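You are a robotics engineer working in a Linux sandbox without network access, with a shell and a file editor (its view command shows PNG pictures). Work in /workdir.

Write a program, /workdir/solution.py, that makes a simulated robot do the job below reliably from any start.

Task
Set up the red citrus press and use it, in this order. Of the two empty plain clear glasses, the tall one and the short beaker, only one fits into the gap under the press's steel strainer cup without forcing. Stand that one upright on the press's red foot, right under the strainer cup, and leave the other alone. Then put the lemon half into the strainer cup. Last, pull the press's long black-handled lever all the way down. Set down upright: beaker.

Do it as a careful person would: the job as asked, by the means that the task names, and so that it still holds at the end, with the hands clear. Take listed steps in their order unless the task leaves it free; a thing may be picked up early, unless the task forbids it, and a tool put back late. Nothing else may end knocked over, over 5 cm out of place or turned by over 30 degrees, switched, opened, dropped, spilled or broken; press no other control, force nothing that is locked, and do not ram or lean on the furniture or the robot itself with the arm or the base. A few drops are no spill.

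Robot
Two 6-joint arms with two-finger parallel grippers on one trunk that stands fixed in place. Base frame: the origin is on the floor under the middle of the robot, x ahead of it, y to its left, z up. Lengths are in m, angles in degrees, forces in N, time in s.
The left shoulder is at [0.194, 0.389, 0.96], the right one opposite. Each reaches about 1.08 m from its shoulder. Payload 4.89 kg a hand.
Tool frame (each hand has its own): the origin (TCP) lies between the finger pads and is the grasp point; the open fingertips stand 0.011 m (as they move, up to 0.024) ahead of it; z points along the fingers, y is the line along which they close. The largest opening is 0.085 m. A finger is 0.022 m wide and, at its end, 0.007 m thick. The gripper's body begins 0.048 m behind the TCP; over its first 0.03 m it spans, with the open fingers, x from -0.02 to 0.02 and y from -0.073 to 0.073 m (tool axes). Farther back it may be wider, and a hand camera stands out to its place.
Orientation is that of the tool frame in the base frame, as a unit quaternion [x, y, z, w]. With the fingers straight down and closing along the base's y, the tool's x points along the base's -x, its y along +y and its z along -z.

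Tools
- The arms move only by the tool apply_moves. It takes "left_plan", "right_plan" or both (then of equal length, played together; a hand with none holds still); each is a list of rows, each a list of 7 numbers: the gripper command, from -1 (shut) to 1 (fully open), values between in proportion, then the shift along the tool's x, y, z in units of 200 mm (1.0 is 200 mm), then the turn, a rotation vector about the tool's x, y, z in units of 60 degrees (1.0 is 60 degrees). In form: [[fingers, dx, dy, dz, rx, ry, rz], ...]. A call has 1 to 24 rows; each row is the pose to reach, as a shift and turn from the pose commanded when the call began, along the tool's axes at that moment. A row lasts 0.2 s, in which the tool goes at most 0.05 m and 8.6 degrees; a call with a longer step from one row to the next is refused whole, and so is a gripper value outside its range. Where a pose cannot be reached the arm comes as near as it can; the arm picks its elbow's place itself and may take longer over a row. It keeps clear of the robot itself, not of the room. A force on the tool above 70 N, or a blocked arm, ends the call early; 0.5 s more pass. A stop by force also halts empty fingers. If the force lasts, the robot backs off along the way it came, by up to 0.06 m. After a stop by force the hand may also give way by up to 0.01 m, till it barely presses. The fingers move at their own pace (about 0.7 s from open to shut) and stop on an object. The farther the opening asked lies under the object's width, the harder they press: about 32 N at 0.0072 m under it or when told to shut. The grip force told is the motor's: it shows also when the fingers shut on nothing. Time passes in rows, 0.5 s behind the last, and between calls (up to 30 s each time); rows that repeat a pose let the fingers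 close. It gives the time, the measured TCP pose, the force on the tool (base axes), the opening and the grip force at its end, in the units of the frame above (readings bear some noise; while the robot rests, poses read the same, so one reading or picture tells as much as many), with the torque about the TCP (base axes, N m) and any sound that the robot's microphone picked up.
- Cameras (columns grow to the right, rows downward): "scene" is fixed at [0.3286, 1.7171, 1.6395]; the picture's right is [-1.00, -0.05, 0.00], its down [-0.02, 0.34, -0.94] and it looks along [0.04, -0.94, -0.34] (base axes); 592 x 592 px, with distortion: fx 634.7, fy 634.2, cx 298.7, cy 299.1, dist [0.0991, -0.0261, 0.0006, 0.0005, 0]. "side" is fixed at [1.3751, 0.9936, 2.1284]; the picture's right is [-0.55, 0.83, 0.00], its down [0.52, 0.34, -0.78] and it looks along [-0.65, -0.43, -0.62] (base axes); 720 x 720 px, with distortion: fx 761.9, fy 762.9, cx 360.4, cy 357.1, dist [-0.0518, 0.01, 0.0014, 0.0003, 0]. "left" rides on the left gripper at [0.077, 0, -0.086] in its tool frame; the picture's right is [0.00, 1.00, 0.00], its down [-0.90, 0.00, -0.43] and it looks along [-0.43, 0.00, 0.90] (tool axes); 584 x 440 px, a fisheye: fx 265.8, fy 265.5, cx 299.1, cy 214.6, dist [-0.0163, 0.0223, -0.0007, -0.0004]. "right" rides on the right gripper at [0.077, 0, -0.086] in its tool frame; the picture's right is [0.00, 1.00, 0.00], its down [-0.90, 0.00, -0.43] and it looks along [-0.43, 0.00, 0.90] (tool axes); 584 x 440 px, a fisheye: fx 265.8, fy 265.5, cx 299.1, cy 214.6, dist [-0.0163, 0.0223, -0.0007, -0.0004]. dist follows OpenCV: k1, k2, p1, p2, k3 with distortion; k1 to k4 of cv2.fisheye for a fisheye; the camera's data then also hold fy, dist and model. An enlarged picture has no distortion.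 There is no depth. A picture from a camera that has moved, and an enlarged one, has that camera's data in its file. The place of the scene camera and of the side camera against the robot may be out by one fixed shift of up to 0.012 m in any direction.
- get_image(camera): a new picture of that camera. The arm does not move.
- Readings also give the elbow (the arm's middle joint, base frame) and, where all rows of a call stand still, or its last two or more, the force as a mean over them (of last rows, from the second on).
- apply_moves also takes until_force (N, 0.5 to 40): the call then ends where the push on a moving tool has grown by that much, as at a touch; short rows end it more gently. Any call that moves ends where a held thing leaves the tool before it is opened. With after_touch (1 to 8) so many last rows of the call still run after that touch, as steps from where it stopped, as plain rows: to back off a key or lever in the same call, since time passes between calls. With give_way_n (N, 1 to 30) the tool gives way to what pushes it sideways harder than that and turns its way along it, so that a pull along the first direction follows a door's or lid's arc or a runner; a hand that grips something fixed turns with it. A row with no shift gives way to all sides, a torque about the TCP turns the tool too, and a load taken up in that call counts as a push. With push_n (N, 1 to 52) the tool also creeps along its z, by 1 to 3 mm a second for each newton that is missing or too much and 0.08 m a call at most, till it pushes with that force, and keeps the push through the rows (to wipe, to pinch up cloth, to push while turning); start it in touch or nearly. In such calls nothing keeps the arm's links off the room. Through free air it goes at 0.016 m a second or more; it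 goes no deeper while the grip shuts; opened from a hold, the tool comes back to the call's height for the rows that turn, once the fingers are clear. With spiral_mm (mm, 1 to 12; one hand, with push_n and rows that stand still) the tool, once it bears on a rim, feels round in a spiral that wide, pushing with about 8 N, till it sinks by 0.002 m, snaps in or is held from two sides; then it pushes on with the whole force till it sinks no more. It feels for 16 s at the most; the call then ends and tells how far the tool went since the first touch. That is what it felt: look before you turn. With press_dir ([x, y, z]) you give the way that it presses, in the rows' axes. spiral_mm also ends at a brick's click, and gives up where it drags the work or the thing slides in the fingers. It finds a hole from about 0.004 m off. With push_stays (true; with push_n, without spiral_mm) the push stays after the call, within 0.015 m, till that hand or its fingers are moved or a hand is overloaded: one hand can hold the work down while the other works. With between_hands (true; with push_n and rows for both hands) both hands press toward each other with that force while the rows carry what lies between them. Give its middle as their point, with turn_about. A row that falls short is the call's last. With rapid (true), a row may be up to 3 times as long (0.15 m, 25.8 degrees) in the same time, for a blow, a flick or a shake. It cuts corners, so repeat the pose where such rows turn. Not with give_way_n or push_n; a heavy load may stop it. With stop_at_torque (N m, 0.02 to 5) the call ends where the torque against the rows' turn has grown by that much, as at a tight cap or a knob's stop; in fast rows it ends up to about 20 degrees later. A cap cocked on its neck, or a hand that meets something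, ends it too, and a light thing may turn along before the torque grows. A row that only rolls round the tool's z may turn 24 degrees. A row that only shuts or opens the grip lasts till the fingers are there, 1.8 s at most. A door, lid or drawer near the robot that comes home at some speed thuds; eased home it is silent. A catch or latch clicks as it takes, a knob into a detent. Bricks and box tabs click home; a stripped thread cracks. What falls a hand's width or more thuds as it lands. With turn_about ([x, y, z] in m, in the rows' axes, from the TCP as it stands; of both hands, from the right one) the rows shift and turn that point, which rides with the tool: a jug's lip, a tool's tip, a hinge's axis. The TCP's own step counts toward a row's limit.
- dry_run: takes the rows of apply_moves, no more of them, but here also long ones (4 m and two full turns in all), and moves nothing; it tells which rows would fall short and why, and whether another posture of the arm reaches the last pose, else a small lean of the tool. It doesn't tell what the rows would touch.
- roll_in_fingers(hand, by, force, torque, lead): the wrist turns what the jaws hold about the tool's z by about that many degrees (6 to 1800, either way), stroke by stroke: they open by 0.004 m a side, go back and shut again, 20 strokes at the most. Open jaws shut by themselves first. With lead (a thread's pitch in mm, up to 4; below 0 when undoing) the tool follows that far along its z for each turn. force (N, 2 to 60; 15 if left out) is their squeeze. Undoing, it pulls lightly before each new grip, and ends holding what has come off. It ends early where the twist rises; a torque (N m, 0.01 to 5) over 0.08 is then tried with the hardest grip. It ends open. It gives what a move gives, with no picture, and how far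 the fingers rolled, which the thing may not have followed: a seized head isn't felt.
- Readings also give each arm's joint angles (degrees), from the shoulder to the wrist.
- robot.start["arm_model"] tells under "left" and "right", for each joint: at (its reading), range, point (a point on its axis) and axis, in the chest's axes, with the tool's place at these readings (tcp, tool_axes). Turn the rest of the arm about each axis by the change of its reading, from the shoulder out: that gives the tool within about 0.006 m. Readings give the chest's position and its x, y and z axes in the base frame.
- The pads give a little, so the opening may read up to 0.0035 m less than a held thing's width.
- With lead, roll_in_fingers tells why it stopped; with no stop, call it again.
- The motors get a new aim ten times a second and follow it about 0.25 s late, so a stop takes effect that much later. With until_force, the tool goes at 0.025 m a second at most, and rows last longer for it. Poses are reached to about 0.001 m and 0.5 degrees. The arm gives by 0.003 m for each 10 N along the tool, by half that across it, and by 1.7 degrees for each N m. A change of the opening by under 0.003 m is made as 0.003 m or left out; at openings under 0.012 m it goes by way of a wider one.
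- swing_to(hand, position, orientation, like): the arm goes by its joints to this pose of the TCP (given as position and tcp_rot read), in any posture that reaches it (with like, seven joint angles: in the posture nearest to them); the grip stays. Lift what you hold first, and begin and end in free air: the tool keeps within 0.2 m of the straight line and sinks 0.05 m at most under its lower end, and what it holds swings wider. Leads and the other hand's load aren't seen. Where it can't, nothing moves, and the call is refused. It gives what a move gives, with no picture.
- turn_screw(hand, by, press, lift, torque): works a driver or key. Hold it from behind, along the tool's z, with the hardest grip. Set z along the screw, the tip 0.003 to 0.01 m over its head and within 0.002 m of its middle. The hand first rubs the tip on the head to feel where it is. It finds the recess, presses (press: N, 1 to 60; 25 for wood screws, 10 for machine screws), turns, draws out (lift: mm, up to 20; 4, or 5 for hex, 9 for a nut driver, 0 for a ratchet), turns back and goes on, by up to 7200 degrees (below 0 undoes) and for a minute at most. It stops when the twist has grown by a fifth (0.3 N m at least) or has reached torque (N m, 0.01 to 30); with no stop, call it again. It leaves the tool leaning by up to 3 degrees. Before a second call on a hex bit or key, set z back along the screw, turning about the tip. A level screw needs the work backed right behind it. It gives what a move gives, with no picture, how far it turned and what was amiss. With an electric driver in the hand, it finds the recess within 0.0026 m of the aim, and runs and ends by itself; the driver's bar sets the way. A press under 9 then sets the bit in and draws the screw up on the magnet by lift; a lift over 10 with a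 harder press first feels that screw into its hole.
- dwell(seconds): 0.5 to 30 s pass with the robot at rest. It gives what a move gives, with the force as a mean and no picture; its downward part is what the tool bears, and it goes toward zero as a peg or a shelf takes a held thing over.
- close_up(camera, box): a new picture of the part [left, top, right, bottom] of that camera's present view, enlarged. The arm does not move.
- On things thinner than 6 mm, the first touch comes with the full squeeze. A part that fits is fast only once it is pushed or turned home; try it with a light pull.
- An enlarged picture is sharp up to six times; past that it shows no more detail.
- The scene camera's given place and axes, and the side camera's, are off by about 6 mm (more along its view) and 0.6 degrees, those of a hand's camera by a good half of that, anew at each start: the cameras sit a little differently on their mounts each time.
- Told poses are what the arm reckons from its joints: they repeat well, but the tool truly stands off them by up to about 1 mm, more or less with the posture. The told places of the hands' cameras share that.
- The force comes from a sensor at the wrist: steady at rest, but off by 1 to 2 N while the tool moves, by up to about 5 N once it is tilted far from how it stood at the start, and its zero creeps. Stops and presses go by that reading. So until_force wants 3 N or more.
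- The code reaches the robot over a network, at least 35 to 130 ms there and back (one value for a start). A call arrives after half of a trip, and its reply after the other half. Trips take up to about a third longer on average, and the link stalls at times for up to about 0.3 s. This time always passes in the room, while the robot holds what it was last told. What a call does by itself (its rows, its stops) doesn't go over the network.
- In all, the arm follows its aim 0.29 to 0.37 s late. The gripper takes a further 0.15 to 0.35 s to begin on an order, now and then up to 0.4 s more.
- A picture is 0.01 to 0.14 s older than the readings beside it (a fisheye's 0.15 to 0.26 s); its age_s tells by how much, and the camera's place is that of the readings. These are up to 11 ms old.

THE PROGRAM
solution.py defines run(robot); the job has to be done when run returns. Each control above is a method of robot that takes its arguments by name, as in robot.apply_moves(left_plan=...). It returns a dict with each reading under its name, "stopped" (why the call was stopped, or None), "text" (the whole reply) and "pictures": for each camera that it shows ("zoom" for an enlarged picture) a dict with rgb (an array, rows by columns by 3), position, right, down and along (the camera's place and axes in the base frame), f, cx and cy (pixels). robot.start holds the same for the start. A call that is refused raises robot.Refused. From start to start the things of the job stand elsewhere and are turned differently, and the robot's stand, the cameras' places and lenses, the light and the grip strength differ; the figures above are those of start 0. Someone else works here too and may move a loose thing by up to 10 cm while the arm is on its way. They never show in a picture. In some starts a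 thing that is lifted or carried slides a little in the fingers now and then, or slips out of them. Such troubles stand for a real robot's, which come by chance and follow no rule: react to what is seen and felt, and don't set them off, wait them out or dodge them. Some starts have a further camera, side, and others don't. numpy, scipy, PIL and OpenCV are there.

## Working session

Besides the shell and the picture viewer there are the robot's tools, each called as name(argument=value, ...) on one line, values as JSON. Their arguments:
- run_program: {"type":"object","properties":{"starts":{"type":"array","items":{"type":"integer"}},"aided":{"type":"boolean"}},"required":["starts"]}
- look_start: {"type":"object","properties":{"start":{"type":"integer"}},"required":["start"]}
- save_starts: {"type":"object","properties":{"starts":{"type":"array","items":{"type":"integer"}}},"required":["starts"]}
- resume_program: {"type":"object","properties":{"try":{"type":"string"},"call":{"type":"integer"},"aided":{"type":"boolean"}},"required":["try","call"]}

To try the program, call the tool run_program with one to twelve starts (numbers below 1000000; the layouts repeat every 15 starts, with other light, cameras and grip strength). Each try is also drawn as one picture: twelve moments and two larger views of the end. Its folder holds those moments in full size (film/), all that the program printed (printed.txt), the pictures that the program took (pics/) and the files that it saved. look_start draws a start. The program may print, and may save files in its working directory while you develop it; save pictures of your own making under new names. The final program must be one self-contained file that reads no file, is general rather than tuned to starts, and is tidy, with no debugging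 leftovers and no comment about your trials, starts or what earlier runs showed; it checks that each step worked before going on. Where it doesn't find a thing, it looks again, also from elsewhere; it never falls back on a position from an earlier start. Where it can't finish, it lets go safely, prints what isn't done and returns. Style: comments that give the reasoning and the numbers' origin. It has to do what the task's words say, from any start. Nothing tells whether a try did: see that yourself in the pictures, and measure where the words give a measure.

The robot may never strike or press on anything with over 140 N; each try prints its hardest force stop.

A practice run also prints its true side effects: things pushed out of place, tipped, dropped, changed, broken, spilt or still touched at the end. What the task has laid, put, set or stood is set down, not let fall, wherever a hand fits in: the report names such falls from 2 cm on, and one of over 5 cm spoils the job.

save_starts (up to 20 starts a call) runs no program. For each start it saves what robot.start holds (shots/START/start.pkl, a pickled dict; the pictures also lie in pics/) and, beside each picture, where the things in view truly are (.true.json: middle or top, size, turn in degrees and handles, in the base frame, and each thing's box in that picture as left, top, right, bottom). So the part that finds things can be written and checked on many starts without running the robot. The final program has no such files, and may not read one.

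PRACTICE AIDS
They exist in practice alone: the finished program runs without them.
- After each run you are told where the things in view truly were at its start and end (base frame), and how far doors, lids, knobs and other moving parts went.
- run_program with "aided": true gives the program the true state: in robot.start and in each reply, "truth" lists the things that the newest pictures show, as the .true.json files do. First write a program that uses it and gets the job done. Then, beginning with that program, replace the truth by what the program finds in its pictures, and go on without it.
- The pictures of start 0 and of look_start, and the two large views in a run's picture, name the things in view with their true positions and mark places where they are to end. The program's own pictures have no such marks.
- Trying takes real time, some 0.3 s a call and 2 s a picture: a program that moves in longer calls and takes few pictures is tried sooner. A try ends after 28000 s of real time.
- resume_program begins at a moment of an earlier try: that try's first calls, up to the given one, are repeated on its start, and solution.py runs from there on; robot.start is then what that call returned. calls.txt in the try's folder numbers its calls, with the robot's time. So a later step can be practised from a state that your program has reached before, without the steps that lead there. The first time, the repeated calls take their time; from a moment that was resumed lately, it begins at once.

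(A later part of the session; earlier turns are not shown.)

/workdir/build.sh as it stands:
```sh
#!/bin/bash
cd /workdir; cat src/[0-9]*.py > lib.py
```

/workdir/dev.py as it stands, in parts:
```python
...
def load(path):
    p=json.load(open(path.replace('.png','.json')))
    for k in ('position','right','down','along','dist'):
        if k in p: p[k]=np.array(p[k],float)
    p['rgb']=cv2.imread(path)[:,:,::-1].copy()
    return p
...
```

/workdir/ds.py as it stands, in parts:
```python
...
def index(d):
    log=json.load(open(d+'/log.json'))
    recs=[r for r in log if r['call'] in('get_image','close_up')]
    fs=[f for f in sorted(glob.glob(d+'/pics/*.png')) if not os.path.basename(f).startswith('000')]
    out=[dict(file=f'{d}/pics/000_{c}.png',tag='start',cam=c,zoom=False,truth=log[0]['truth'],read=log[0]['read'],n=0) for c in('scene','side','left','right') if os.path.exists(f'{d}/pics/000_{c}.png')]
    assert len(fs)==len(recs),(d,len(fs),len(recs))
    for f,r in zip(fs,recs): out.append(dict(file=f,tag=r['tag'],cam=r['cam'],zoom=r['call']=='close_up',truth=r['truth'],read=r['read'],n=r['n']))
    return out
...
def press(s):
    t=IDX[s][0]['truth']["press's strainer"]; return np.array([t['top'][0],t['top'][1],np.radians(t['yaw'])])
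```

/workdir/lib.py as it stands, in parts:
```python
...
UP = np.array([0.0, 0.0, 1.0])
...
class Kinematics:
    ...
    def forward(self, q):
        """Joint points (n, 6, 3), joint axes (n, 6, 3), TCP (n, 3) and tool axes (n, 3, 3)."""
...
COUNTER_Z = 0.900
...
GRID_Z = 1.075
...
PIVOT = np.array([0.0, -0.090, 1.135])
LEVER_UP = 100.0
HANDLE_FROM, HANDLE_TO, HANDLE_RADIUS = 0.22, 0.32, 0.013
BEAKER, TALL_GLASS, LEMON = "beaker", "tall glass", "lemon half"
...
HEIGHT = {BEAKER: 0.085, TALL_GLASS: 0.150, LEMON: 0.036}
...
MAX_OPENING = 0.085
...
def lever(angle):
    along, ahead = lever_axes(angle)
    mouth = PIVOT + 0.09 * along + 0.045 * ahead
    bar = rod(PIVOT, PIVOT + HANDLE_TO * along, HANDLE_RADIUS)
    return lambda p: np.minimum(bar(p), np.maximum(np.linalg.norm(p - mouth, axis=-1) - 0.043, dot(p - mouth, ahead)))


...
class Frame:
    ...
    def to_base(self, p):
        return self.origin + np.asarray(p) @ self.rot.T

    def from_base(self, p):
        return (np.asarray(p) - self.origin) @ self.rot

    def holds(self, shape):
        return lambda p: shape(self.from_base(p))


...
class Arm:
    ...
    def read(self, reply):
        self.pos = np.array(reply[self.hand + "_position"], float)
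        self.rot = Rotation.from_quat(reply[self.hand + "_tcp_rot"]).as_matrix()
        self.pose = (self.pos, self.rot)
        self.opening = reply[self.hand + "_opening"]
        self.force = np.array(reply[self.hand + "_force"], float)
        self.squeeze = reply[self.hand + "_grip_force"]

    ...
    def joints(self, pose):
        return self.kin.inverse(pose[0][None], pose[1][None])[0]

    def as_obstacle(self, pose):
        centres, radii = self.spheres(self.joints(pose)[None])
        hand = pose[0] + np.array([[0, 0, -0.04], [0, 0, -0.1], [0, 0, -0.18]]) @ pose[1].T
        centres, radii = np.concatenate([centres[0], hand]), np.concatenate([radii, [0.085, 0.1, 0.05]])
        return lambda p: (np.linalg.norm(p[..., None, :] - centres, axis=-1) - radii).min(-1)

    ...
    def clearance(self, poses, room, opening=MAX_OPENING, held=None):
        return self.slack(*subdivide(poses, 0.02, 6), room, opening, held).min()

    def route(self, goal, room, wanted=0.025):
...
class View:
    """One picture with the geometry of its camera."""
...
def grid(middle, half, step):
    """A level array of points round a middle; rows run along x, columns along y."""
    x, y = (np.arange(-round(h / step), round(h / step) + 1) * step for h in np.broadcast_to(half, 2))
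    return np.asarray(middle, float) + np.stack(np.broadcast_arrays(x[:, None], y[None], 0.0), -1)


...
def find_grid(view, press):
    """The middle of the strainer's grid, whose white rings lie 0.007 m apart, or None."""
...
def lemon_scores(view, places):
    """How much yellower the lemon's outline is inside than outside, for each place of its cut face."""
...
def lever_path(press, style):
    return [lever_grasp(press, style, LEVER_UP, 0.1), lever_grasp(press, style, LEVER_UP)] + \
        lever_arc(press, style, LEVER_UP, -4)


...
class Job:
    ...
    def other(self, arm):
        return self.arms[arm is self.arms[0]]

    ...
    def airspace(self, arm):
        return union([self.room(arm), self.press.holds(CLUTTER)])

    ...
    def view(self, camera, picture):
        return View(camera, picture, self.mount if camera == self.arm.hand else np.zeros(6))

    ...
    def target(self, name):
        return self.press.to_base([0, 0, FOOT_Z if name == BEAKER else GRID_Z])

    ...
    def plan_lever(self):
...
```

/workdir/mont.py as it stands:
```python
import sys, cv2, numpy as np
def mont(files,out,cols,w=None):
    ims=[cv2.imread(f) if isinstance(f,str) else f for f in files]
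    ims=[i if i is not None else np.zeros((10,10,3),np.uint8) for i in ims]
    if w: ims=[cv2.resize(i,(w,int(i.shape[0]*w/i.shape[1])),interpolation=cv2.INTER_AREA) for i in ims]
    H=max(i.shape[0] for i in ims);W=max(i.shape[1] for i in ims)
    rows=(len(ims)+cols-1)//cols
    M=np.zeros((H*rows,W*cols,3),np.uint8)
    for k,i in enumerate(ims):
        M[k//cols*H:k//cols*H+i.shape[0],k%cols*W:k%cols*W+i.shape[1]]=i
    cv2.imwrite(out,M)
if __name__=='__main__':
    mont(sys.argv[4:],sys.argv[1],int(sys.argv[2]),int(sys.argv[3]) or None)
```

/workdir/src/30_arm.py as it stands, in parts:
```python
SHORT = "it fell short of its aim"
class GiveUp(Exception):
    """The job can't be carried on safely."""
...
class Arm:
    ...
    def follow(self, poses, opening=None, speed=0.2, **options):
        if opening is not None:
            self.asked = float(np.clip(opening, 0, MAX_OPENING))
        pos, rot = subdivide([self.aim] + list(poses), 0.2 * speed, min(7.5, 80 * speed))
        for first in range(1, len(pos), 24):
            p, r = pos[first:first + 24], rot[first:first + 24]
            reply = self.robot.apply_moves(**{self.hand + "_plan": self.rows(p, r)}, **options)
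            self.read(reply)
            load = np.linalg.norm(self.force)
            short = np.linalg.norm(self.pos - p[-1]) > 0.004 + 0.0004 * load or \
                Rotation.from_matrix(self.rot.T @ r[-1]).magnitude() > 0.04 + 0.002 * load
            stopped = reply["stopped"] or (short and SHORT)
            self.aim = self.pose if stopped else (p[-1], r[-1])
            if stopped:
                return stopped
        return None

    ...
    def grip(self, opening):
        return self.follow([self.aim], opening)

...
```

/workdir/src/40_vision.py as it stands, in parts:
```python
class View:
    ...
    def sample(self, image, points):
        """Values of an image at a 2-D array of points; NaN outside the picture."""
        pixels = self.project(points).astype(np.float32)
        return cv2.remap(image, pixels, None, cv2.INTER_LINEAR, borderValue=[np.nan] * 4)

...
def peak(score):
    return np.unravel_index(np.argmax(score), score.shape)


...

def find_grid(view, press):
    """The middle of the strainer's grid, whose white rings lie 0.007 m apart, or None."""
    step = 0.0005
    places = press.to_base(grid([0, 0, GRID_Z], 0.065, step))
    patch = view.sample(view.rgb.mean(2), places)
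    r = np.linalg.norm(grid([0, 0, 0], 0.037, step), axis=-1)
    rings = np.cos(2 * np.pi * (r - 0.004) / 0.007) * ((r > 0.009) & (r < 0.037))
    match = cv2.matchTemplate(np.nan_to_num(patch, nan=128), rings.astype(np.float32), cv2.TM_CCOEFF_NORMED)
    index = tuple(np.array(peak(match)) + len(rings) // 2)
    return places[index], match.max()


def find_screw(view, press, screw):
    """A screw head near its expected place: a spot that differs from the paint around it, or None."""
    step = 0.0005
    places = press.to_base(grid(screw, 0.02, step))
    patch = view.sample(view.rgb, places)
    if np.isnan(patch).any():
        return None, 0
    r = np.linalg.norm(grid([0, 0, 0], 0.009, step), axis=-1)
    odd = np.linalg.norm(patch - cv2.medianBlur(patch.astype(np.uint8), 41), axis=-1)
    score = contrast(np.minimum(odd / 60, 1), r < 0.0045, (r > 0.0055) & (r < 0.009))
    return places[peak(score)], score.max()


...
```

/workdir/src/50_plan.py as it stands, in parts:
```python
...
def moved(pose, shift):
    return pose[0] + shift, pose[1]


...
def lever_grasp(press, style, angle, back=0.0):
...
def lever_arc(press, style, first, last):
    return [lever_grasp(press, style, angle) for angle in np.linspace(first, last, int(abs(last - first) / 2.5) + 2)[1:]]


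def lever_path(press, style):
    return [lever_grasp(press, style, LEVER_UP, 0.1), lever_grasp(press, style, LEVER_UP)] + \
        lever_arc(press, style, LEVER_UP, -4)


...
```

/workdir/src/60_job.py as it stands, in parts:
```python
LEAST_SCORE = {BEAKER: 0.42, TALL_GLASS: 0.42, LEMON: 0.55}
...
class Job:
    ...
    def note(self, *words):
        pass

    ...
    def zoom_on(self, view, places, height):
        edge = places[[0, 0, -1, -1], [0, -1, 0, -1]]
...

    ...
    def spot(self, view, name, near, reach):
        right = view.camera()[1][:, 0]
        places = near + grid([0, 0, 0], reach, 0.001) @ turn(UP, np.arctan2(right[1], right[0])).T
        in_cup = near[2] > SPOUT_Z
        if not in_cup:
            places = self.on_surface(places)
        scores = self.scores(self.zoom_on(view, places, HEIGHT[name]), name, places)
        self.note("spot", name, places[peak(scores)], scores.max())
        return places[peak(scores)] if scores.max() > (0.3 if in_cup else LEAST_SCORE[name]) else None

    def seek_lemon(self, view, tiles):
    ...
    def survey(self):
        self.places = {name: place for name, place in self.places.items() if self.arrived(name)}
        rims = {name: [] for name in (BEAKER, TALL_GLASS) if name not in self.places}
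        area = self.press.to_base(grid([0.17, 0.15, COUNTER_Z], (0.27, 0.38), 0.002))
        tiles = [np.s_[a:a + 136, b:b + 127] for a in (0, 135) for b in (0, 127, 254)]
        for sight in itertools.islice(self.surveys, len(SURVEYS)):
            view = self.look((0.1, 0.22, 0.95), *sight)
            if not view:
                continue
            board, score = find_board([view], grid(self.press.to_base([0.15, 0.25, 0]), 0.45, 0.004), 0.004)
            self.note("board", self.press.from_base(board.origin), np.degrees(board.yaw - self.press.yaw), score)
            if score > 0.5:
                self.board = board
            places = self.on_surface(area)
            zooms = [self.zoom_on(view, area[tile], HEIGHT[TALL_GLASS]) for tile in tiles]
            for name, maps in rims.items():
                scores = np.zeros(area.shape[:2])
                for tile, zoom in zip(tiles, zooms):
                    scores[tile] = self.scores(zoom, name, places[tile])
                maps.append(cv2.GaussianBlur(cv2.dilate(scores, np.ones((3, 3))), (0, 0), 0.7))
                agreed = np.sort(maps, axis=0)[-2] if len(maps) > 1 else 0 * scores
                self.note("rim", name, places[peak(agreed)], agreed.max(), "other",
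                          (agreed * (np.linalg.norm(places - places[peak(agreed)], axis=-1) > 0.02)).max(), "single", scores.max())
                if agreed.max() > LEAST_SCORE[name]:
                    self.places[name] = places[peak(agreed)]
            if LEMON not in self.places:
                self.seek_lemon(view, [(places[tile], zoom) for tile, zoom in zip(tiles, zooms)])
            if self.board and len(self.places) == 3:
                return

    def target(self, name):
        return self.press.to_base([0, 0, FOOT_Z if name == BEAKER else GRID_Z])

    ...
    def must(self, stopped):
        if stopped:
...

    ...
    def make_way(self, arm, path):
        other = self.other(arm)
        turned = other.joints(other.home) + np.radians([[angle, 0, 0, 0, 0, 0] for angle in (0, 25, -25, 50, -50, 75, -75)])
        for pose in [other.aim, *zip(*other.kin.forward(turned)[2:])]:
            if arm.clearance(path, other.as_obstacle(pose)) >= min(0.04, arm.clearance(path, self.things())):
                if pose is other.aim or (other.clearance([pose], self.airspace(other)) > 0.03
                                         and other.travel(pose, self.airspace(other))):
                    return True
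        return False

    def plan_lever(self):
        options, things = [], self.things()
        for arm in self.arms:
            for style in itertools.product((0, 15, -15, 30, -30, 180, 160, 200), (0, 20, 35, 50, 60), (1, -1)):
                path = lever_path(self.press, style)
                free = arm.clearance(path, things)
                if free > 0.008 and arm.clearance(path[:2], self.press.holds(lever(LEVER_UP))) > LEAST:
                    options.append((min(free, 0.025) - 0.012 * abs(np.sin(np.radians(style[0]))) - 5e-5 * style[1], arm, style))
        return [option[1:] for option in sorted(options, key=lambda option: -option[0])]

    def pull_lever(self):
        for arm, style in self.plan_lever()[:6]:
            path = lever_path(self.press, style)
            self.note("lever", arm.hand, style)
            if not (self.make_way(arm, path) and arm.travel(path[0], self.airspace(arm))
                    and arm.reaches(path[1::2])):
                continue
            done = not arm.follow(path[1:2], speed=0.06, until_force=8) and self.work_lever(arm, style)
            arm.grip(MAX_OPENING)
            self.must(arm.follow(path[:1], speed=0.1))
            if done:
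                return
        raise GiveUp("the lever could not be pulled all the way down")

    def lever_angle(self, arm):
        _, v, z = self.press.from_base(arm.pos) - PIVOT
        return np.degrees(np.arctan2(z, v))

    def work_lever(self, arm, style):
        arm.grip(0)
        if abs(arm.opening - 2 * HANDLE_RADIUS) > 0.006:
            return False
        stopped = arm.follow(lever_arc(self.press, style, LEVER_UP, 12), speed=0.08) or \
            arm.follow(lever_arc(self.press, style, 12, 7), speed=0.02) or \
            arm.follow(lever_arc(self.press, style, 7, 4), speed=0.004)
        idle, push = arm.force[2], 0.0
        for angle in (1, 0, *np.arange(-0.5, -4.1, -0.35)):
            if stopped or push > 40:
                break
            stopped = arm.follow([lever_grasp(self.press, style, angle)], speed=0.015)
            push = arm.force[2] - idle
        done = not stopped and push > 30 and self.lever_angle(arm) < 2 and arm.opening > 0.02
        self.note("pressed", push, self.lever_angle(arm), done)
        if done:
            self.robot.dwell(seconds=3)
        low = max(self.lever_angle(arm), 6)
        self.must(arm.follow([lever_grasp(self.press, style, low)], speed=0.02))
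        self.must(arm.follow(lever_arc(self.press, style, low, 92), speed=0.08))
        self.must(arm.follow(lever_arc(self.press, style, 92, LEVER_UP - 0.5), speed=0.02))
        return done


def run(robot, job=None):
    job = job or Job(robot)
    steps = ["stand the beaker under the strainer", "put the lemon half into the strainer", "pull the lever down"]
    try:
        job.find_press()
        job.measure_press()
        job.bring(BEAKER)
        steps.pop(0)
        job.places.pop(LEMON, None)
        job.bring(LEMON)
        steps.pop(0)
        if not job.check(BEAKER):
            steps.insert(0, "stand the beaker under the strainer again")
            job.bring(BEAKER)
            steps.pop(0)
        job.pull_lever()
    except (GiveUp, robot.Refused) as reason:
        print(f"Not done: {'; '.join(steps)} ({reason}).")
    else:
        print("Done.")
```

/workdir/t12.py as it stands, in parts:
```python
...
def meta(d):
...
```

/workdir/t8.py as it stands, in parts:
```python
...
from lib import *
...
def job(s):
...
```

```bash
cd /workdir && cat > t14.py <<'E'
from t8 import *
import json
for s in (7,0):
    j=job(s); j.places[BEAKER]=j.target(BEAKER); j.places[LEMON]=j.target(LEMON)
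    print('press',j.press.pose, 'homes',[a.home[0] for a in j.arms],[np.degrees(a.joints(a.home)).round() for a in j.arms])
    if s==7:
        log=json.load(open('runs/021_start7/log.json')); rd=log[-1]['read']
        for a in j.arms: a.read(rd); a.aim=a.pose
    things=j.things()
    for arm in j.arms:
        for style in itertools.product((0, 15, -15, 30, -30,45,-45, 180, 160, 200,140,220), (-20,0, 20, 35, 50, 60,70), (1, -1)):
            path = lever_path(j.press, style)
            free = arm.clearance(path, things)
            if free>-0.01: print(arm.hand,style,round(free,4),round(arm.clearance(path[:2], j.press.holds(lever(LEVER_UP))),4))
    for arm,style in j.plan_lever()[:3]:
        path=lever_path(j.press,style); other=j.other(arm)
        turned = other.joints(other.home) + np.radians([[angle, 0, 0, 0, 0, 0] for angle in (0, 25, -25, 50, -50, 75, -75)])
        for pose in [other.aim, *zip(*other.kin.forward(turned)[2:])]:
            print(style,pose[0].round(2),round(arm.clearance(path, other.as_obstacle(pose)),3),round(arm.clearance(path,things),3),round(other.clearance([pose], j.airspace(other)),3), other.route(pose,j.airspace(other),0.012) is not None)
E
python3 t14.py; grep -h "commanded pose now" runs/021_start7/log.json | head -c 0; python3 -c "
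import json
for r in json.load(open('runs/021_start7/log.json')):
    if r['stopped']: print(r['stopped']); break"
```

```text
press [0.523      0.396      0.78539816] homes [array([0.266 , 0.2825, 1.5118]), array([ 0.5128, -0.2821,  1.2292])] [array([ 1., -3., 23., 20., 90.,  1.]), array([ 0., -4., 81., 77., 90.,  0.])]
left (-15, 50, 1) -0.0076 0.0125
left (-45, 60, 1) 0.0026 0.0068
left (220, -20, 1) -0.0043 0.0039
left (220, -20, -1) -0.0043 0.0264
right (0, -20, 1) 0.0495 0.0291
right (0, 0, 1) 0.0322 0.0298
right (15, -20, 1) 0.0581 0.0291
right (15, 0, 1) 0.0529 0.0298
right (30, -20, 1) 0.0402 0.0291
right (30, 0, 1) 0.0353 0.0298
(0, 0, 1) [0.46 0.42 1.1 ] -0.06 0.032 0.026 True
(0, 0, 1) [0.27 0.28 1.51] 0.032 0.032 0.021 True
(0, 0, 1) [0.19 0.21 1.51] 0.032 0.032 0.021 True
(0, 0, 1) [0.3  0.38 1.51] 0.007 0.032 0.021 True
(0, 0, 1) [0.09 0.17 1.51] 0.032 0.032 0.013 True
(0, 0, 1) [0.3  0.49 1.51] -0.053 0.032 0.021 True
(0, 0, 1) [-0.02  0.19  1.51] 0.032 0.032 0.019 True
(0, 0, 1) [0.25 0.58 1.51] -0.09 0.032 0.021 True
(15, 0, 1) [0.46 0.42 1.1 ] -0.067 0.053 0.026 True
(15, 0, 1) [0.27 0.28 1.51] 0.028 0.053 0.021 True
(15, 0, 1) [0.19 0.21 1.51] 0.053 0.053 0.021 True
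(15, 0, 1) [0.3  0.38 1.51] -0.01 0.053 0.021 True
(15, 0, 1) [0.09 0.17 1.51] 0.053 0.053 0.013 True
(15, 0, 1) [0.3  0.49 1.51] -0.067 0.053 0.021 True
(15, 0, 1) [-0.02  0.19  1.51] 0.053 0.053 0.019 True
(15, 0, 1) [0.25 0.58 1.51] -0.088 0.053 0.021 True
(30, 0, 1) [0.46 0.42 1.1 ] -0.079 0.035 0.026 True
(30, 0, 1) [0.27 0.28 1.51] 0.017 0.035 0.021 True
(30, 0, 1) [0.19 0.21 1.51] 0.035 0.035 0.021 True
(30, 0, 1) [0.3  0.38 1.51] -0.008 0.035 0.021 True
(30, 0, 1) [0.09 0.17 1.51] 0.035 0.035 0.013 True
(30, 0, 1) [0.3  0.49 1.51] -0.065 0.035 0.021 True
(30, 0, 1) [-0.02  0.19  1.51] 0.035 0.035 0.019 True
(30, 0, 1) [0.25 0.58 1.51] -0.079 0.035 0.021 True
press [0.488      0.502      0.78539816] homes [array([0.2492, 0.6432, 1.5112]), array([ 0.5127, -0.2819,  1.2291])] [array([-77.,   4.,  16.,  20.,  90., -77.]), array([ 1., -4., 81., 77., 90.,  1.])]
left (0, -20, 1) -0.0079 -0.012
left (0, 50, 1) 0.0138 0.0125
left (0, 60, 1) 0.0048 0.0048
left (15, 50, 1) 0.0187 0.0125
left (-15, 50, 1) 0.0065 0.0125
left (-15, 60, 1) 0.0256 0.007
left (-30, 50, 1) 0.0028 0.0125
left (-30, 60, 1) 0.0237 0.007
left (-45, 50, -1) 0.004 0.0125
left (-45, 60, 1) 0.0231 0.007
left (-45, 60, -1) 0.0152 0.007
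left (220, -20, -1) 0.0093 0.0262
(-15, 60, 1) [ 0.51 -0.28  1.23] 0.026 0.026 0.153 True
(-15, 60, 1) [ 0.51 -0.28  1.23] 0.026 0.026 0.153 True
(-15, 60, 1) [ 0.41 -0.1   1.23] 0.026 0.026 0.153 True
(-15, 60, 1) [ 0.53 -0.49  1.23] 0.026 0.026 0.153 True
(-15, 60, 1) [0.25 0.02 1.23] -0.008 0.026 0.032 True
(-15, 60, 1) [ 0.46 -0.68  1.23] 0.026 0.026 0.153 True
(-15, 60, 1) [0.04 0.05 1.23] -0.062 0.026 -0.12 True
(-15, 60, 1) [ 0.31 -0.82  1.23] 0.026 0.026 0.153 True
(-30, 60, 1) [ 0.51 -0.28  1.23] 0.024 0.024 0.153 True
(-30, 60, 1) [ 0.51 -0.28  1.23] 0.024 0.024 0.153 True
(-30, 60, 1) [ 0.41 -0.1   1.23] 0.024 0.024 0.153 True
(-30, 60, 1) [ 0.53 -0.49  1.23] 0.024 0.024 0.153 True
(-30, 60, 1) [0.25 0.02 1.23] 0.006 0.024 0.032 True
(-30, 60, 1) [ 0.46 -0.68  1.23] 0.024 0.024 0.153 True
(-30, 60, 1) [0.04 0.05 1.23] -0.051 0.024 -0.12 True
(-30, 60, 1) [ 0.31 -0.82  1.23] 0.024 0.024 0.153 True
(15, 50, 1) [ 0.51 -0.28  1.23] 0.019 0.019 0.153 True
(15, 50, 1) [ 0.51 -0.28  1.23] 0.019 0.019 0.153 True
(15, 50, 1) [ 0.41 -0.1   1.23] 0.019 0.019 0.153 True
(15, 50, 1) [ 0.53 -0.49  1.23] 0.019 0.019 0.153 True
(15, 50, 1) [0.25 0.02 1.23] -0.038 0.019 0.032 True
(15, 50, 1) [ 0.46 -0.68  1.23] 0.019 0.019 0.153 True
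(15, 50, 1) [0.04 0.05 1.23] -0.089 0.019 -0.12 True
(15, 50, 1) [ 0.31 -0.82  1.23] 0.019 0.019 0.153 True
stopped in row 6 (left hand): the force on the tool changed by as much as was asked; the commanded pose now lies on the row's line, as far along as the tool got
```

```bash
cd /workdir && cat t12.py t13.py; ls runs | tail -30
```

```text
"""Lemon score variants on recorded zooms."""
import sys,glob,re,pickle,numpy as np,cv2,lib,ds,dev,os
from lib import *
from multiprocessing import Pool
def meta(d):
    L=open(d+'/log.txt').read().split('\n')
    f=[l for l in L if '# fine' in l][-1]; a=[np.array(x.split(),float) for x in re.findall(r'\[([^\]]*)\]',f)]
    press=Frame(*a[0]); b=[l for l in L if '# board' in l][0]; o=np.array(re.findall(r'\[([^\]]*)\]',b)[0].split(),float)
    return press,a[1]/1000,Frame(*press.to_base(o)[:2],press.yaw+np.radians(float(b.split()[-2])))
def score(view,places,ks,outk,scale,mode):
    r,g,b=np.moveaxis(cv2.GaussianBlur(view.rgb,(0,0),1.0),-1,0)
    yellow=(np.minimum(r,g)-b)/(r+15)
    if mode==1: yellow=(2*np.minimum(r,g)-r-b)/(r+15)
    if mode==2: yellow=np.sqrt(np.maximum((2*np.minimum(r,g)-r-b)/(r+15),0)+0.02)
    skin=np.array([RADIUS[LEMON]*np.cos(rise)*level(h)+0.033*np.sin(rise)*UP for rise in np.radians(range(0,90,10)) for h in range(0,360,10)])
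    outline=skin[cv2.convexHull(view.project(places.mean((0,1))+skin).astype(np.float32),returnPoints=False)[:,0]]
    middle,total=outline.mean(0),0
    for point in outline:
        v=[view.sample(yellow,places+middle+k*(point-middle)) for k in (*ks,outk)]
        total=total+np.nan_to_num(np.tanh((np.minimum.reduce(v[:-1])-v[-1])/scale))
    return total/len(outline)
V=[((.7,.93),1.08,.25,0),((.93,),1.08,.25,0),((.85,.93),1.08,.15,0),((.93,),1.08,.15,1),((.85,.93),1.08,.15,1),((.85,.93),1.08,.15,2),((.92,),1.08,.15,2)]
def work(a):
    d,e=a; press,mount,board=meta(d); p=ds.pic(e); v=View('left',p,mount)
    H,W=p['rgb'].shape[:2]; c=dev.hit(p,[[W/2,H/2]],2,0.93)[0]; half=min(0.13,max(W/2/v.scale(c)-0.02,0.02))
    c[2]=0.9; places=grid(c,half,0.002 if half>0.06 else 0.001)
    flat=places*[1,1,0]+0.905*UP
    places[...,2]=np.where(BOARD(board.from_base(flat))<0.012,BOARD_Z,0.9)
    t=np.array(e['truth']['lemon half']['centre']); dist=np.linalg.norm((places-t)[...,:2],axis=-1)
    if t[2]>1: dist+=1
    px=v.project(t); inside=dist.min()<0.002 and (np.abs(px-[W/2,H/2])<np.array([W,H])/2-0.03*v.scale(c)).all()
    ok=possible(v,press,LEMON,places); out=[]
    for var in V:
        s=score(v,places,*var)*ok
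        near=s*(dist<0.03)
        out.append((near.max() if inside else np.nan,dist[peak(near)] if inside else np.nan,(s*(dist>0.03)).max()))
    return d,e['file'],half,out
if __name__=='__main__':
    jobs=[]
    for d in sorted(glob.glob('runs/01[45]_*')):
        I=[e for e in ds.index(d) if e['zoom'] and e['cam']=='left' and ('survey' in e['tag'] or 'see_again' in e['tag'] or 'move/spot' in e['tag'])]
        jobs+=[(d,e) for e in I[:45]]
    print(len(jobs),os.cpu_count())
    res=Pool(os.cpu_count()).map(work,jobs); pickle.dump(res,open('v/t12.pkl','wb'))
    for k,var in enumerate(V):
        print(var)
        for nm,sel in (('tight',lambda h:h<0.075),('wide',lambda h:h>=0.075)):
            a=np.array([r[3][k] for r in res if sel(r[2])]); t=a[np.isfinite(a[:,0])]
            print('  ',nm,len(t),'true',np.percentile(t[:,0],[0,5,20,50]).round(2),'err mm',(np.percentile(t[:,1],[50,90,100])*1000).round(1),'false',np.percentile(a[:,2],[50,95,100]).round(2))
import glob,numpy as np,ds
from lib import *
from t12 import meta
out=[]
for d in sorted(glob.glob('runs/01[45]_*')+glob.glob('runs/020*')):
    press,mount,board=meta(d); a=[]
    for e in ds.index(d):
        if e['zoom'] and e['tag'].startswith('measure_press'):
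            v=View('left',ds.pic(e),mount); a.append(lemon_scores(v,grid(press.to_base([0,0,GRID_Z]),0.02,0.001)).max())
    out+=a
print(np.percentile(out,[0,50,90,100]).round(2),len(out))
014_start7
015_start1
015_start10
015_start11
015_start14
015_start2
015_start3
015_start4
015_start5
015_start6
015_start7
015_start8
015_start9
016_start7
017_start7
018_start7
019_start7
020_start14
020_start7
021_start1
021_start10
021_start11
021_start2
021_start3
021_start4
021_start5
021_start6
021_start7
021_start8
021_start9
```

```bash
cd /workdir && cat > t15.py <<'E'
import glob,numpy as np,ds,sys
from lib import *
from t12 import meta
from mont import mont
fs=[];E=[];F=[]
for d in sorted(glob.glob('runs/021_*')+glob.glob('runs/014_*')+glob.glob('runs/020*')):
    press,mount,board=meta(d); a=[]
    for e in ds.index(d):
        if not e['zoom'] or e['cam']!='left': continue
        full=e['truth']['lemon half']['centre'][2]>1.05 if 'lemon half' in e['truth'] else False
        if e['tag'].startswith('measure_press') or (full and 'move/check' in e['tag']):
            v=View('left',ds.pic(e),mount); s=lemon_scores(v,grid(press.to_base([0,0,GRID_Z]),0.02,0.001)).max(); p,g=find_grid(v,press)
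            (F if full else E).append((s,g,np.linalg.norm(p-press.to_base([0,0,GRID_Z]))))
            if full: fs.append(e['file']); print(d,round(s,2),round(g,2),F[-1][2].round(3))
E=np.array(E); print(np.percentile(E,[0,5,50,95,100],axis=0).round(3))
mont(fs[:12],'v/full.jpg',6,250)
E
python3 t15.py
```

```text
runs/020_start14 0.83 0.24 0.0
runs/020_start7 0.51 0.21 0.001
runs/020_start7 0.4 0.13 0.001
runs/020_start7 0.5 0.23 0.001
runs/021_start1 0.96 0.24 0.0
runs/021_start10 0.93 0.23 0.0
runs/021_start11 0.97 0.23 0.0
runs/021_start2 0.89 0.21 0.001
runs/021_start3 0.94 0.22 0.001
runs/021_start4 0.78 0.18 0.0
runs/021_start5 0.86 0.24 0.001
runs/021_start6 0.95 0.25 0.0
runs/021_start7 0.52 0.2 0.001
runs/021_start8 0.98 0.26 0.0
runs/021_start9 0.91 0.27 0.0
[[0.221 0.39  0.   ]
 [0.26  0.406 0.   ]
 [0.32  0.502 0.   ]
 [0.413 0.587 0.001]
 [0.434 0.598 0.001]]
```

View /workdir/v/full.jpg

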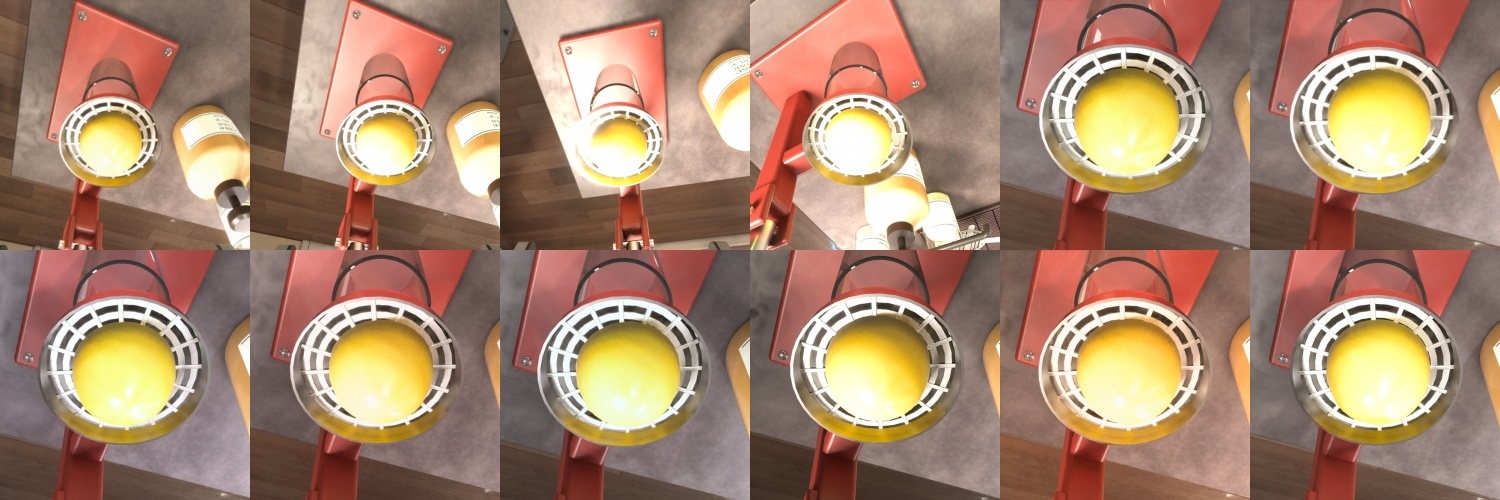

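```bash
cd /workdir && python3 - <<'E'
import re
p='src/40_vision.py'; s=open(p).read()
old=s[s.index('def find_grid'):s.index('def find_screw')]
new='''def find_grid(view, press, radius=0.037, reach=0.028):
    """The middle of the strainer's grid, whose white rings lie 0.007 m apart, and how well they match."""
    step = 0.0005
    places = press.to_base(grid([0, 0, GRID_Z], radius + reach, step))
    patch = view.sample(view.rgb.mean(2), places)
    r = np.linalg.norm(grid([0, 0, 0], radius, step), axis=-1)
    rings = np.cos(2 * np.pi * (r - 0.004) / 0.007) * ((r > 0.009) & (r < radius))
    match = cv2.matchTemplate(np.nan_to_num(patch, nan=128), rings.astype(np.float32), cv2.TM_CCOEFF_NORMED)
    index = tuple(np.array(peak(match)) + len(rings) // 2)
    return places[index], match.max()


'''
open(p,'w').write(s.replace(old,new))
E
./build.sh; sed -i 's/p,g=find_grid(v,press)/p,g=find_grid(v,press,0.023,0.003)/' t15.py; python3 t15.py
```

```text
runs/020_start14 0.83 0.08 0.004
runs/020_start7 0.51 0.08 0.004
runs/020_start7 0.4 0.06 0.004
runs/020_start7 0.5 0.11 0.004
runs/021_start1 0.96 0.09 0.004
runs/021_start10 0.93 0.08 0.004
runs/021_start11 0.97 0.1 0.004
runs/021_start2 0.89 0.08 0.004
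runs/021_start3 0.94 0.07 0.004
runs/021_start4 0.78 0.06 0.004
runs/021_start5 0.86 0.09 0.004
runs/021_start6 0.95 0.1 0.004
runs/021_start7 0.52 0.07 0.004
runs/021_start8 0.98 0.12 0.004
runs/021_start9 0.91 0.08 0.004
[[0.221 0.363 0.   ]
 [0.26  0.399 0.   ]
 [0.32  0.524 0.   ]
 [0.413 0.551 0.001]
 [0.434 0.556 0.001]]
```

```bash
cd /workdir
python3 - <<'E'
p='src/30_arm.py'; s=open(p).read()
old=s[s.index("            load = np.linalg.norm(self.force)"):s.index("            self.aim = self.pose if stopped")]
new='''            astray = np.linalg.norm(self.pos - p[-1]) > 0.008 or Rotation.from_matrix(self.rot.T @ r[-1]).magnitude() > 0.06
            short = any("out of reach" in key for key in reply) or (astray and np.linalg.norm(self.force) < 10)
            stopped = reply["stopped"] or (SHORT if short else None)
'''
s=s.replace(old,new); open(p,'w').write(s)

p='src/50_plan.py'; s=open(p).read()
s=s.replace("lever_arc(press, style, LEVER_UP, -4)","lever_arc(press, style, LEVER_UP, -4)")
open(p,'w').write(s)

p='src/60_job.py'; s=open(p).read()
s=s.replace('''        scores = self.scores(self.zoom_on(view, places, HEIGHT[name]), name, places)
        self.note("spot", name, places[peak(scores)], scores.max())
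        return places[peak(scores)] if scores.max() > (0.3 if in_cup else LEAST_SCORE[name]) else None
''','''        zoom = self.zoom_on(view, places, HEIGHT[name])
        scores = self.scores(zoom, name, places)
        self.note("spot", name, places[peak(scores)], scores.max())
        if in_cup:
            found = scores.max() > 0.25 and find_grid(zoom, self.press, 0.023, 0.003)[1] < 0.23
        else:
            found = scores.max() > LEAST_SCORE[name]
        return places[peak(scores)] if found else None
''')
s=s.replace('''            if self.board and len(self.places) == 3:
                return
''','''            if self.board and len(self.places) == 3:
                return
        if len(rims[TALL_GLASS]) > 1:
            self.places.setdefault(TALL_GLASS, places[peak(np.sort(rims[TALL_GLASS], axis=0)[-2])])
''')
s=s.replace("other.clearance([pose], self.airspace(other)) > 0.03","other.clearance([pose], self.airspace(other)) > 0.015")
s=s.replace("(0, 20, 35, 50, 60), (1, -1)):","(0, -20, 20, 35, 50, 60), (1, -1)):").replace("5e-5 * style[1]","5e-5 * abs(style[1])")
old=s[s.index("            done = not arm.follow(path[1:2]"):s.index("def run(")]
new='''            done = not arm.follow(path[1:2], speed=0.06, until_force=8) and self.work_lever(arm, style)
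            arm.grip(MAX_OPENING)
            self.must(arm.follow([moved(arm.aim, -0.1 * arm.rot[:, 2])], speed=0.1))
            if done:
                return
        raise GiveUp("the lever could not be pulled all the way down")

    def lever_angle(self, arm):
        _, v, z = self.press.from_base(arm.pos) - PIVOT
        return np.degrees(np.arctan2(z, v))

    def work_lever(self, arm, style):
        arm.grip(0)
        if abs(arm.opening - 2 * HANDLE_RADIUS) > 0.006:
            return False
        stopped = arm.follow(lever_arc(self.press, style, LEVER_UP, 12), speed=0.08) or \\
            arm.follow(lever_arc(self.press, style, 12, 4), speed=0.02)
        idle, push = arm.force[2], 0.0
        for angle in (1, 0, *np.arange(-0.5, -6.1, -0.5)):
            if stopped or push > 40:
                break
            stopped = arm.follow([lever_grasp(self.press, style, angle)], speed=0.015)
            push = arm.force[2] - idle
        done = push > 35 and self.lever_angle(arm) < 1.5 and arm.opening > 0.02
        self.note("pressed", push, self.lever_angle(arm), done)
        if done:
            self.robot.dwell(seconds=3)
        low = max(self.lever_angle(arm), 6)
        for first, last, speed in ((low, low, 0.02), (low, max(low, 92), 0.08), (max(low, 92), LEVER_UP - 0.5, 0.02)):
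            if arm.follow(lever_arc(self.press, style, first, last), speed=speed):
                break
        return done

    def let_go(self):
        for arm in self.arms:
            if arm.squeeze > 4:
                arm.follow([moved(arm.aim, (COUNTER_Z - arm.pos[2]) * UP)], speed=0.02, until_force=3)
                arm.grip(min(arm.opening + 0.012, MAX_OPENING))
                arm.follow([moved(arm.aim, -0.08 * arm.rot[:, 2])], speed=0.05, until_force=8)


'''
s=s.replace(old,new)
s=s.replace('''        print(f"Not done''','''        job.let_go()
        print(f"Not done''')
open(p,'w').write(s)
E
./build.sh; python3 t8.py
```

```text
0  c0 dip32 -85>-85 14/8 n4 1.1s |  c0 dip70 -125>-125 11/16 n4 0.3s | [('l', (-15, 60, 1)), ('l', (-30, 60, 1)), ('l', (15, 50, 1)), ('l', (0, 50, 1))]
1  c0 dip32 -120>-120 11/8 n4 0.9s |  c0 dip70 -80>-80 11/22 n4 0.3s | [('r', (0, 0, 1)), ('r', (0, -20, 1)), ('r', (15, 0, 1)), ('r', (15, -20, 1))]
2  c0 dip32 -90>-90 14/8 n4 1.0s |  c0 dip70 -140>-140 11/14 n4 0.3s | [('l', (-15, 0, 1)), ('r', (15, -20, 1)), ('r', (30, 0, 1)), ('r', (30, -20, 1))]
3  c0 dip32 -120>-120 15/8 n4 0.9s |  c0 dip70 -80>-80 11/22 n4 0.3s | [('l', (-15, 0, 1)), ('r', (15, -20, 1)), ('r', (30, 0, 1)), ('r', (30, -20, 1))]
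4  c0 dip32 -40>-40 15/8 n4 0.9s |  c0 dip70 -110>-110 11/22 n4 0.3s | [('l', (0, -20, 1)), ('l', (-15, 0, 1)), ('r', (15, -20, 1)), ('r', (0, -20, 1))]
5  c0 dip32 -80>-80 15/8 n4 1.0s |  c0 dip70 -120>-120 11/22 n4 0.3s | [('r', (0, -20, 1)), ('r', (15, -20, 1)), ('r', (15, 0, 1)), ('r', (0, 0, 1))]
6  c0 dip32 -20>-20 15/8 n4 1.0s |  c0 dip70 -120>-120 11/20 n4 0.3s | [('r', (0, -20, 1)), ('r', (15, -20, 1)), ('r', (30, 0, 1)), ('r', (30, -20, 1))]
7 STAGE c0 dip55 -145>-145 24/8 n4 2.8s |  c0 dip70 -125>-125 11/15 n4 0.3s | [('r', (0, 0, 1)), ('r', (0, -20, 1)), ('r', (15, 0, 1)), ('r', (15, -20, 1))]
8  c0 dip32 -110>-110 15/8 n4 1.0s |  c0 dip70 -110>-110 11/22 n4 0.3s | [('r', (0, -20, 1)), ('r', (15, -20, 1)), ('r', (15, 0, 1)), ('r', (0, 0, 1))]
9  c0 dip32 -60>-60 15/8 n4 1.0s |  c0 dip55 -30>-30 10/21 n4 0.4s | [('r', (0, 0, 1)), ('r', (0, -20, 1)), ('r', (15, 0, 1)), ('r', (15, -20, 1))]
10  c0 dip32 -30>-30 11/8 n4 1.0s |  c0 dip70 -120>-120 11/22 n4 0.3s | [('r', (0, -20, 1)), ('r', (15, -20, 1)), ('r', (15, 0, 1)), ('r', (0, 0, 1))]
11  c0 dip32 -10>-10 10/8 n4 1.0s |  c0 dip70 -110>-110 11/22 n4 0.3s | [('r', (0, -20, 1)), ('r', (15, -20, 1)), ('r', (30, 0, 1)), ('l', (-15, 20, 1))]
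12  c0 dip32 -20>-20 14/8 n4 0.9s |  c0 dip70 -120>-120 11/22 n4 0.3s | [('r', (0, -20, 1)), ('r', (15, -20, 1)), ('r', (15, 0, 1)), ('r', (0, 0, 1))]
13  c0 dip32 -60>-60 15/8 n4 1.0s |  c0 dip70 -120>-120 11/22 n4 0.3s | [('r', (0, -20, 1)), ('r', (15, -20, 1)), ('r', (15, 0, 1)), ('r', (0, 0, 1))]
14 STAGE c0 dip55 -30>-30 16/8 n4 2.6s |  c0 dip70 -110>-110 11/22 n4 0.3s | [('r', (0, 0, 1)), ('r', (0, -20, 1)), ('r', (15, 0, 1)), ('r', (15, -20, 1))]
```

run_program(starts=[37,20], aided=true)

```text
start 37: the program ran to its end; ended at 164 s after 139 calls; force stops 0; side effects: none; picture: runs/022_start37/film.png
truly, at the start (base frame, m): juice beaker middle [0.363, 0.561, 0.943], turned 179.0 degrees; foot of the press top [0.523, 0.396, 0.912], turned 45.0 degrees; lemon half middle [0.286, 0.803, 0.94], turned 57.0 degrees; press's strainer top [0.523, 0.396, 1.075], turned 45.0 degrees; press lever middle [0.601, 0.318, 1.298], turned to 100.0 degrees (shut 100.0, open 0.0)
truly, at the end (base frame, m): juice beaker middle [0.524, 0.395, 0.955], turned 179.0 degrees; foot of the press top [0.523, 0.396, 0.912], turned 45.0 degrees; lemon half middle [0.523, 0.396, 1.093], turned 57.0 degrees; press's strainer top [0.523, 0.396, 1.075], turned 45.0 degrees; press lever middle [0.601, 0.318, 1.298], turned to 100.0 degrees (shut 100.0, open 0.0); syrup pump middle [0.648, 0.505, 1.094], slid to -0.0 (shut 0.0, open 0.013); sugar syrup bottle middle [0.661, 0.491, 0.981], turned -135.0 degrees; lid middle [0.728, 0.601, 1.066], turned -145.0 degrees; lemon juice bottle middle [0.728, 0.601, 0.986], turned -145.0 degrees; lid middle [0.849, 0.516, 1.136], turned -140.0 degrees; gin bottle middle [0.849, 0.516, 1.021], turned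 -140.0 degrees; wooden board middle [0.243, 0.717, 0.911], turned 48.0 degrees; tall glass middle [0.416, 0.841, 0.975], turned 45.0 degrees
truly, parts that move: press lever turns from 100 (shut) to 0 (open) degrees: 100 at the start, 100 to 100 on the way, 100 at the end; syrup pump slides from 0 (shut) to 13 (open) mm: -0 at the start, -0 to -0 on the way, -0 at the end
Not done: pull the lever down (the lever could not be pulled all the way down).

start 20: the program ran to its end; ended at 175 s after 128 calls; force stops 0; side effects: none; picture: runs/022_start20/film.png
truly, at the start (base frame, m): juice beaker middle [0.852, 0.072, 0.943], turned 65.0 degrees; foot of the press top [0.7, -0.04, 0.912], turned 0.0 degrees; lemon half middle [0.786, 0.334, 0.94], turned -60.0 degrees; press's strainer top [0.7, -0.04, 1.075], turned 0.0 degrees; press lever middle [0.7, -0.151, 1.298], turned to 100.0 degrees (shut 100.0, open 0.0); syrup pump middle [0.865, -0.051, 1.094], slid to -0.0 (shut 0.0, open 0.013)
truly, at the end (base frame, m): juice beaker middle [0.699, -0.041, 0.955], turned 65.0 degrees; foot of the press top [0.7, -0.04, 0.912], turned 0.0 degrees; lemon half middle [0.7, -0.038, 1.092], turned -59.0 degrees; press's strainer top [0.7, -0.04, 1.075], turned 0.0 degrees; press lever middle [0.7, -0.151, 1.298], turned to 100.0 degrees (shut 100.0, open 0.0); syrup pump middle [0.865, -0.051, 1.094], slid to -0.0 (shut 0.0, open 0.013)
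truly, parts that move: press lever turns from 100 (shut) to 0 (open) degrees: 100 at the start, -0 to 100 on the way, 100 at the end; syrup pump slides from 0 (shut) to 13 (open) mm: -0 at the start, -0 to -0 on the way, -0 at the end
Done.
```

```bash
cd /workdir && tail -12 runs/022_start37/log.txt | cut -c1-220; tail -3 runs/022_start37/calls.txt | cut -c1-600; grep -n "pressed" -B4 -A8 runs/022_start20/log.txt | cut -c1-200
```

```text
130 155.2 bring/move/carry/set_down/withdraw/follow l [0.5234, 0.3963, 1.1347] F [0.2, -0.3, -0.1] o 0.0619 0.1   ('juice', 0.524, 0.395, 0.955, 0) ('lemon', 0.523, 0.396, 1.093, 0) 100.0
131 156.6 bring/move/carry/set_down/withdraw/follow l [0.5205, 0.4112, 1.1639] F [0.6, 0.1, 0.2] o 0.0619 0.0   ('juice', 0.524, 0.395, 0.955, 0) ('lemon', 0.523, 0.396, 1.093, 0) 100.0
132 159.0 bring/move/check/look/travel/follow l [0.4893, 0.4128, 1.2392] F [0.7, 0.0, -0.5] o 0.0851 0.1   ('juice', 0.524, 0.395, 0.955, 0) ('lemon', 0.523, 0.396, 1.093, 0) 100.0
   # spot lemon half [0.5235 0.3959 1.075 ] 0.621
136 162.2 check/look/travel/follow l [0.4623, 0.425, 1.0991] F [0.8, -0.1, 0.7] o 0.0851 0.0   ('juice', 0.524, 0.395, 0.955, 0) ('lemon', 0.523, 0.396, 1.093, 0) 100.0
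   # spot beaker [0.524  0.3946 0.912 ] 0.579
   # lever right (0, 0, 1)
   # lever right (0, -20, 1)
   # lever right (15, 0, 1)
   # lever right (15, -20, 1)
   # lever right (30, 0, 1)
   # lever right (30, -20, 1)
137 163.4 s dwell
138 163.6 s get_image
139 163.7 s close_up
77-118 150.0 pull_lever/work_lever/follow r [0.6995, 0.1545, 1.1355] F [3.2, 0.6, 29.2] o 0.0269 43.5   ('juice', 0.699, -0.041, 0.955, 0) ('lemon', 0.7, -0.038, 1.091, 0) 0.1
78-119 150.9 pull_lever/work_lever/follow r [0.6996, 0.1547, 1.1348] F [3.6, 1.2, 33.3] o 0.0269 44.0   ('juice', 0.699, -0.041, 0.955, 0) ('lemon', 0.7, -0.039, 1.091, 0) -0.0
79-120 151.8 pull_lever/work_lever/follow r [0.6997, 0.1547, 1.1348] F [4.6, 1.5, 38.0] o 0.0269 43.2   ('juice', 0.699, -0.041, 0.955, 0) ('lemon', 0.7, -0.039, 1.091, 0) -0.0
80-121 152.8 pull_lever/work_lever/follow r [0.6997, 0.1546, 1.1348] F [8.1, 3.3, 44.2] o 0.0269 43.6   ('juice', 0.699, -0.041, 0.955, 0) ('lemon', 0.7, -0.039, 1.091, 0) -0.0
81:   # pressed 43.4 -0.04 True
82-123 159.8 pull_lever/work_lever/follow r [0.6998, 0.1534, 1.1648] F [-2.3, -3.6, 0.2] o 0.0265 43.9   ('juice', 0.699, -0.041, 0.955, 0) ('lemon', 0.7, -0.038, 1.092, 0) 6.1
83-124 165.3 pull_lever/work_lever/follow r [0.6999, -0.0085, 1.3929] F [1.1, -1.8, -3.3] o 0.0265 43.7   ('juice', 0.699, -0.041, 0.955, 0) ('lemon', 0.7, -0.038, 1.092, 0) 64.7
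84-125 168.2 pull_lever/work_lever/follow r [0.6997, -0.1389, 1.4201] F [2.9, -0.6, -1.1] o 0.0265 43.9   ('juice', 0.699, -0.041, 0.955, 0) ('lemon', 0.7, -0.038, 1.092, 0) 91.8
85-126 171.3 pull_lever/work_lever/follow r [0.6998, -0.1767, 1.4165] F [2.8, -1.6, -1.8] o 0.0265 43.9   ('juice', 0.699, -0.041, 0.955, 0) ('lemon', 0.7, -0.038, 1.092, 0) 99.4
86-127 173.1 pull_lever/grip/follow r [0.6988, -0.1762, 1.4158] F [0.4, -2.2, -2.8] o 0.0853 0.1   ('juice', 0.699, -0.041, 0.955, 0) ('lemon', 0.7, -0.038, 1.092, 0) 100.0
87-128 174.8 pull_lever/follow r [0.6049, -0.1703, 1.3824] F [1.3, -2.3, -3.2] o 0.0853 0.1   ('juice', 0.699, -0.041, 0.955, 0) ('lemon', 0.7, -0.038, 1.092, 0) 100.0
```

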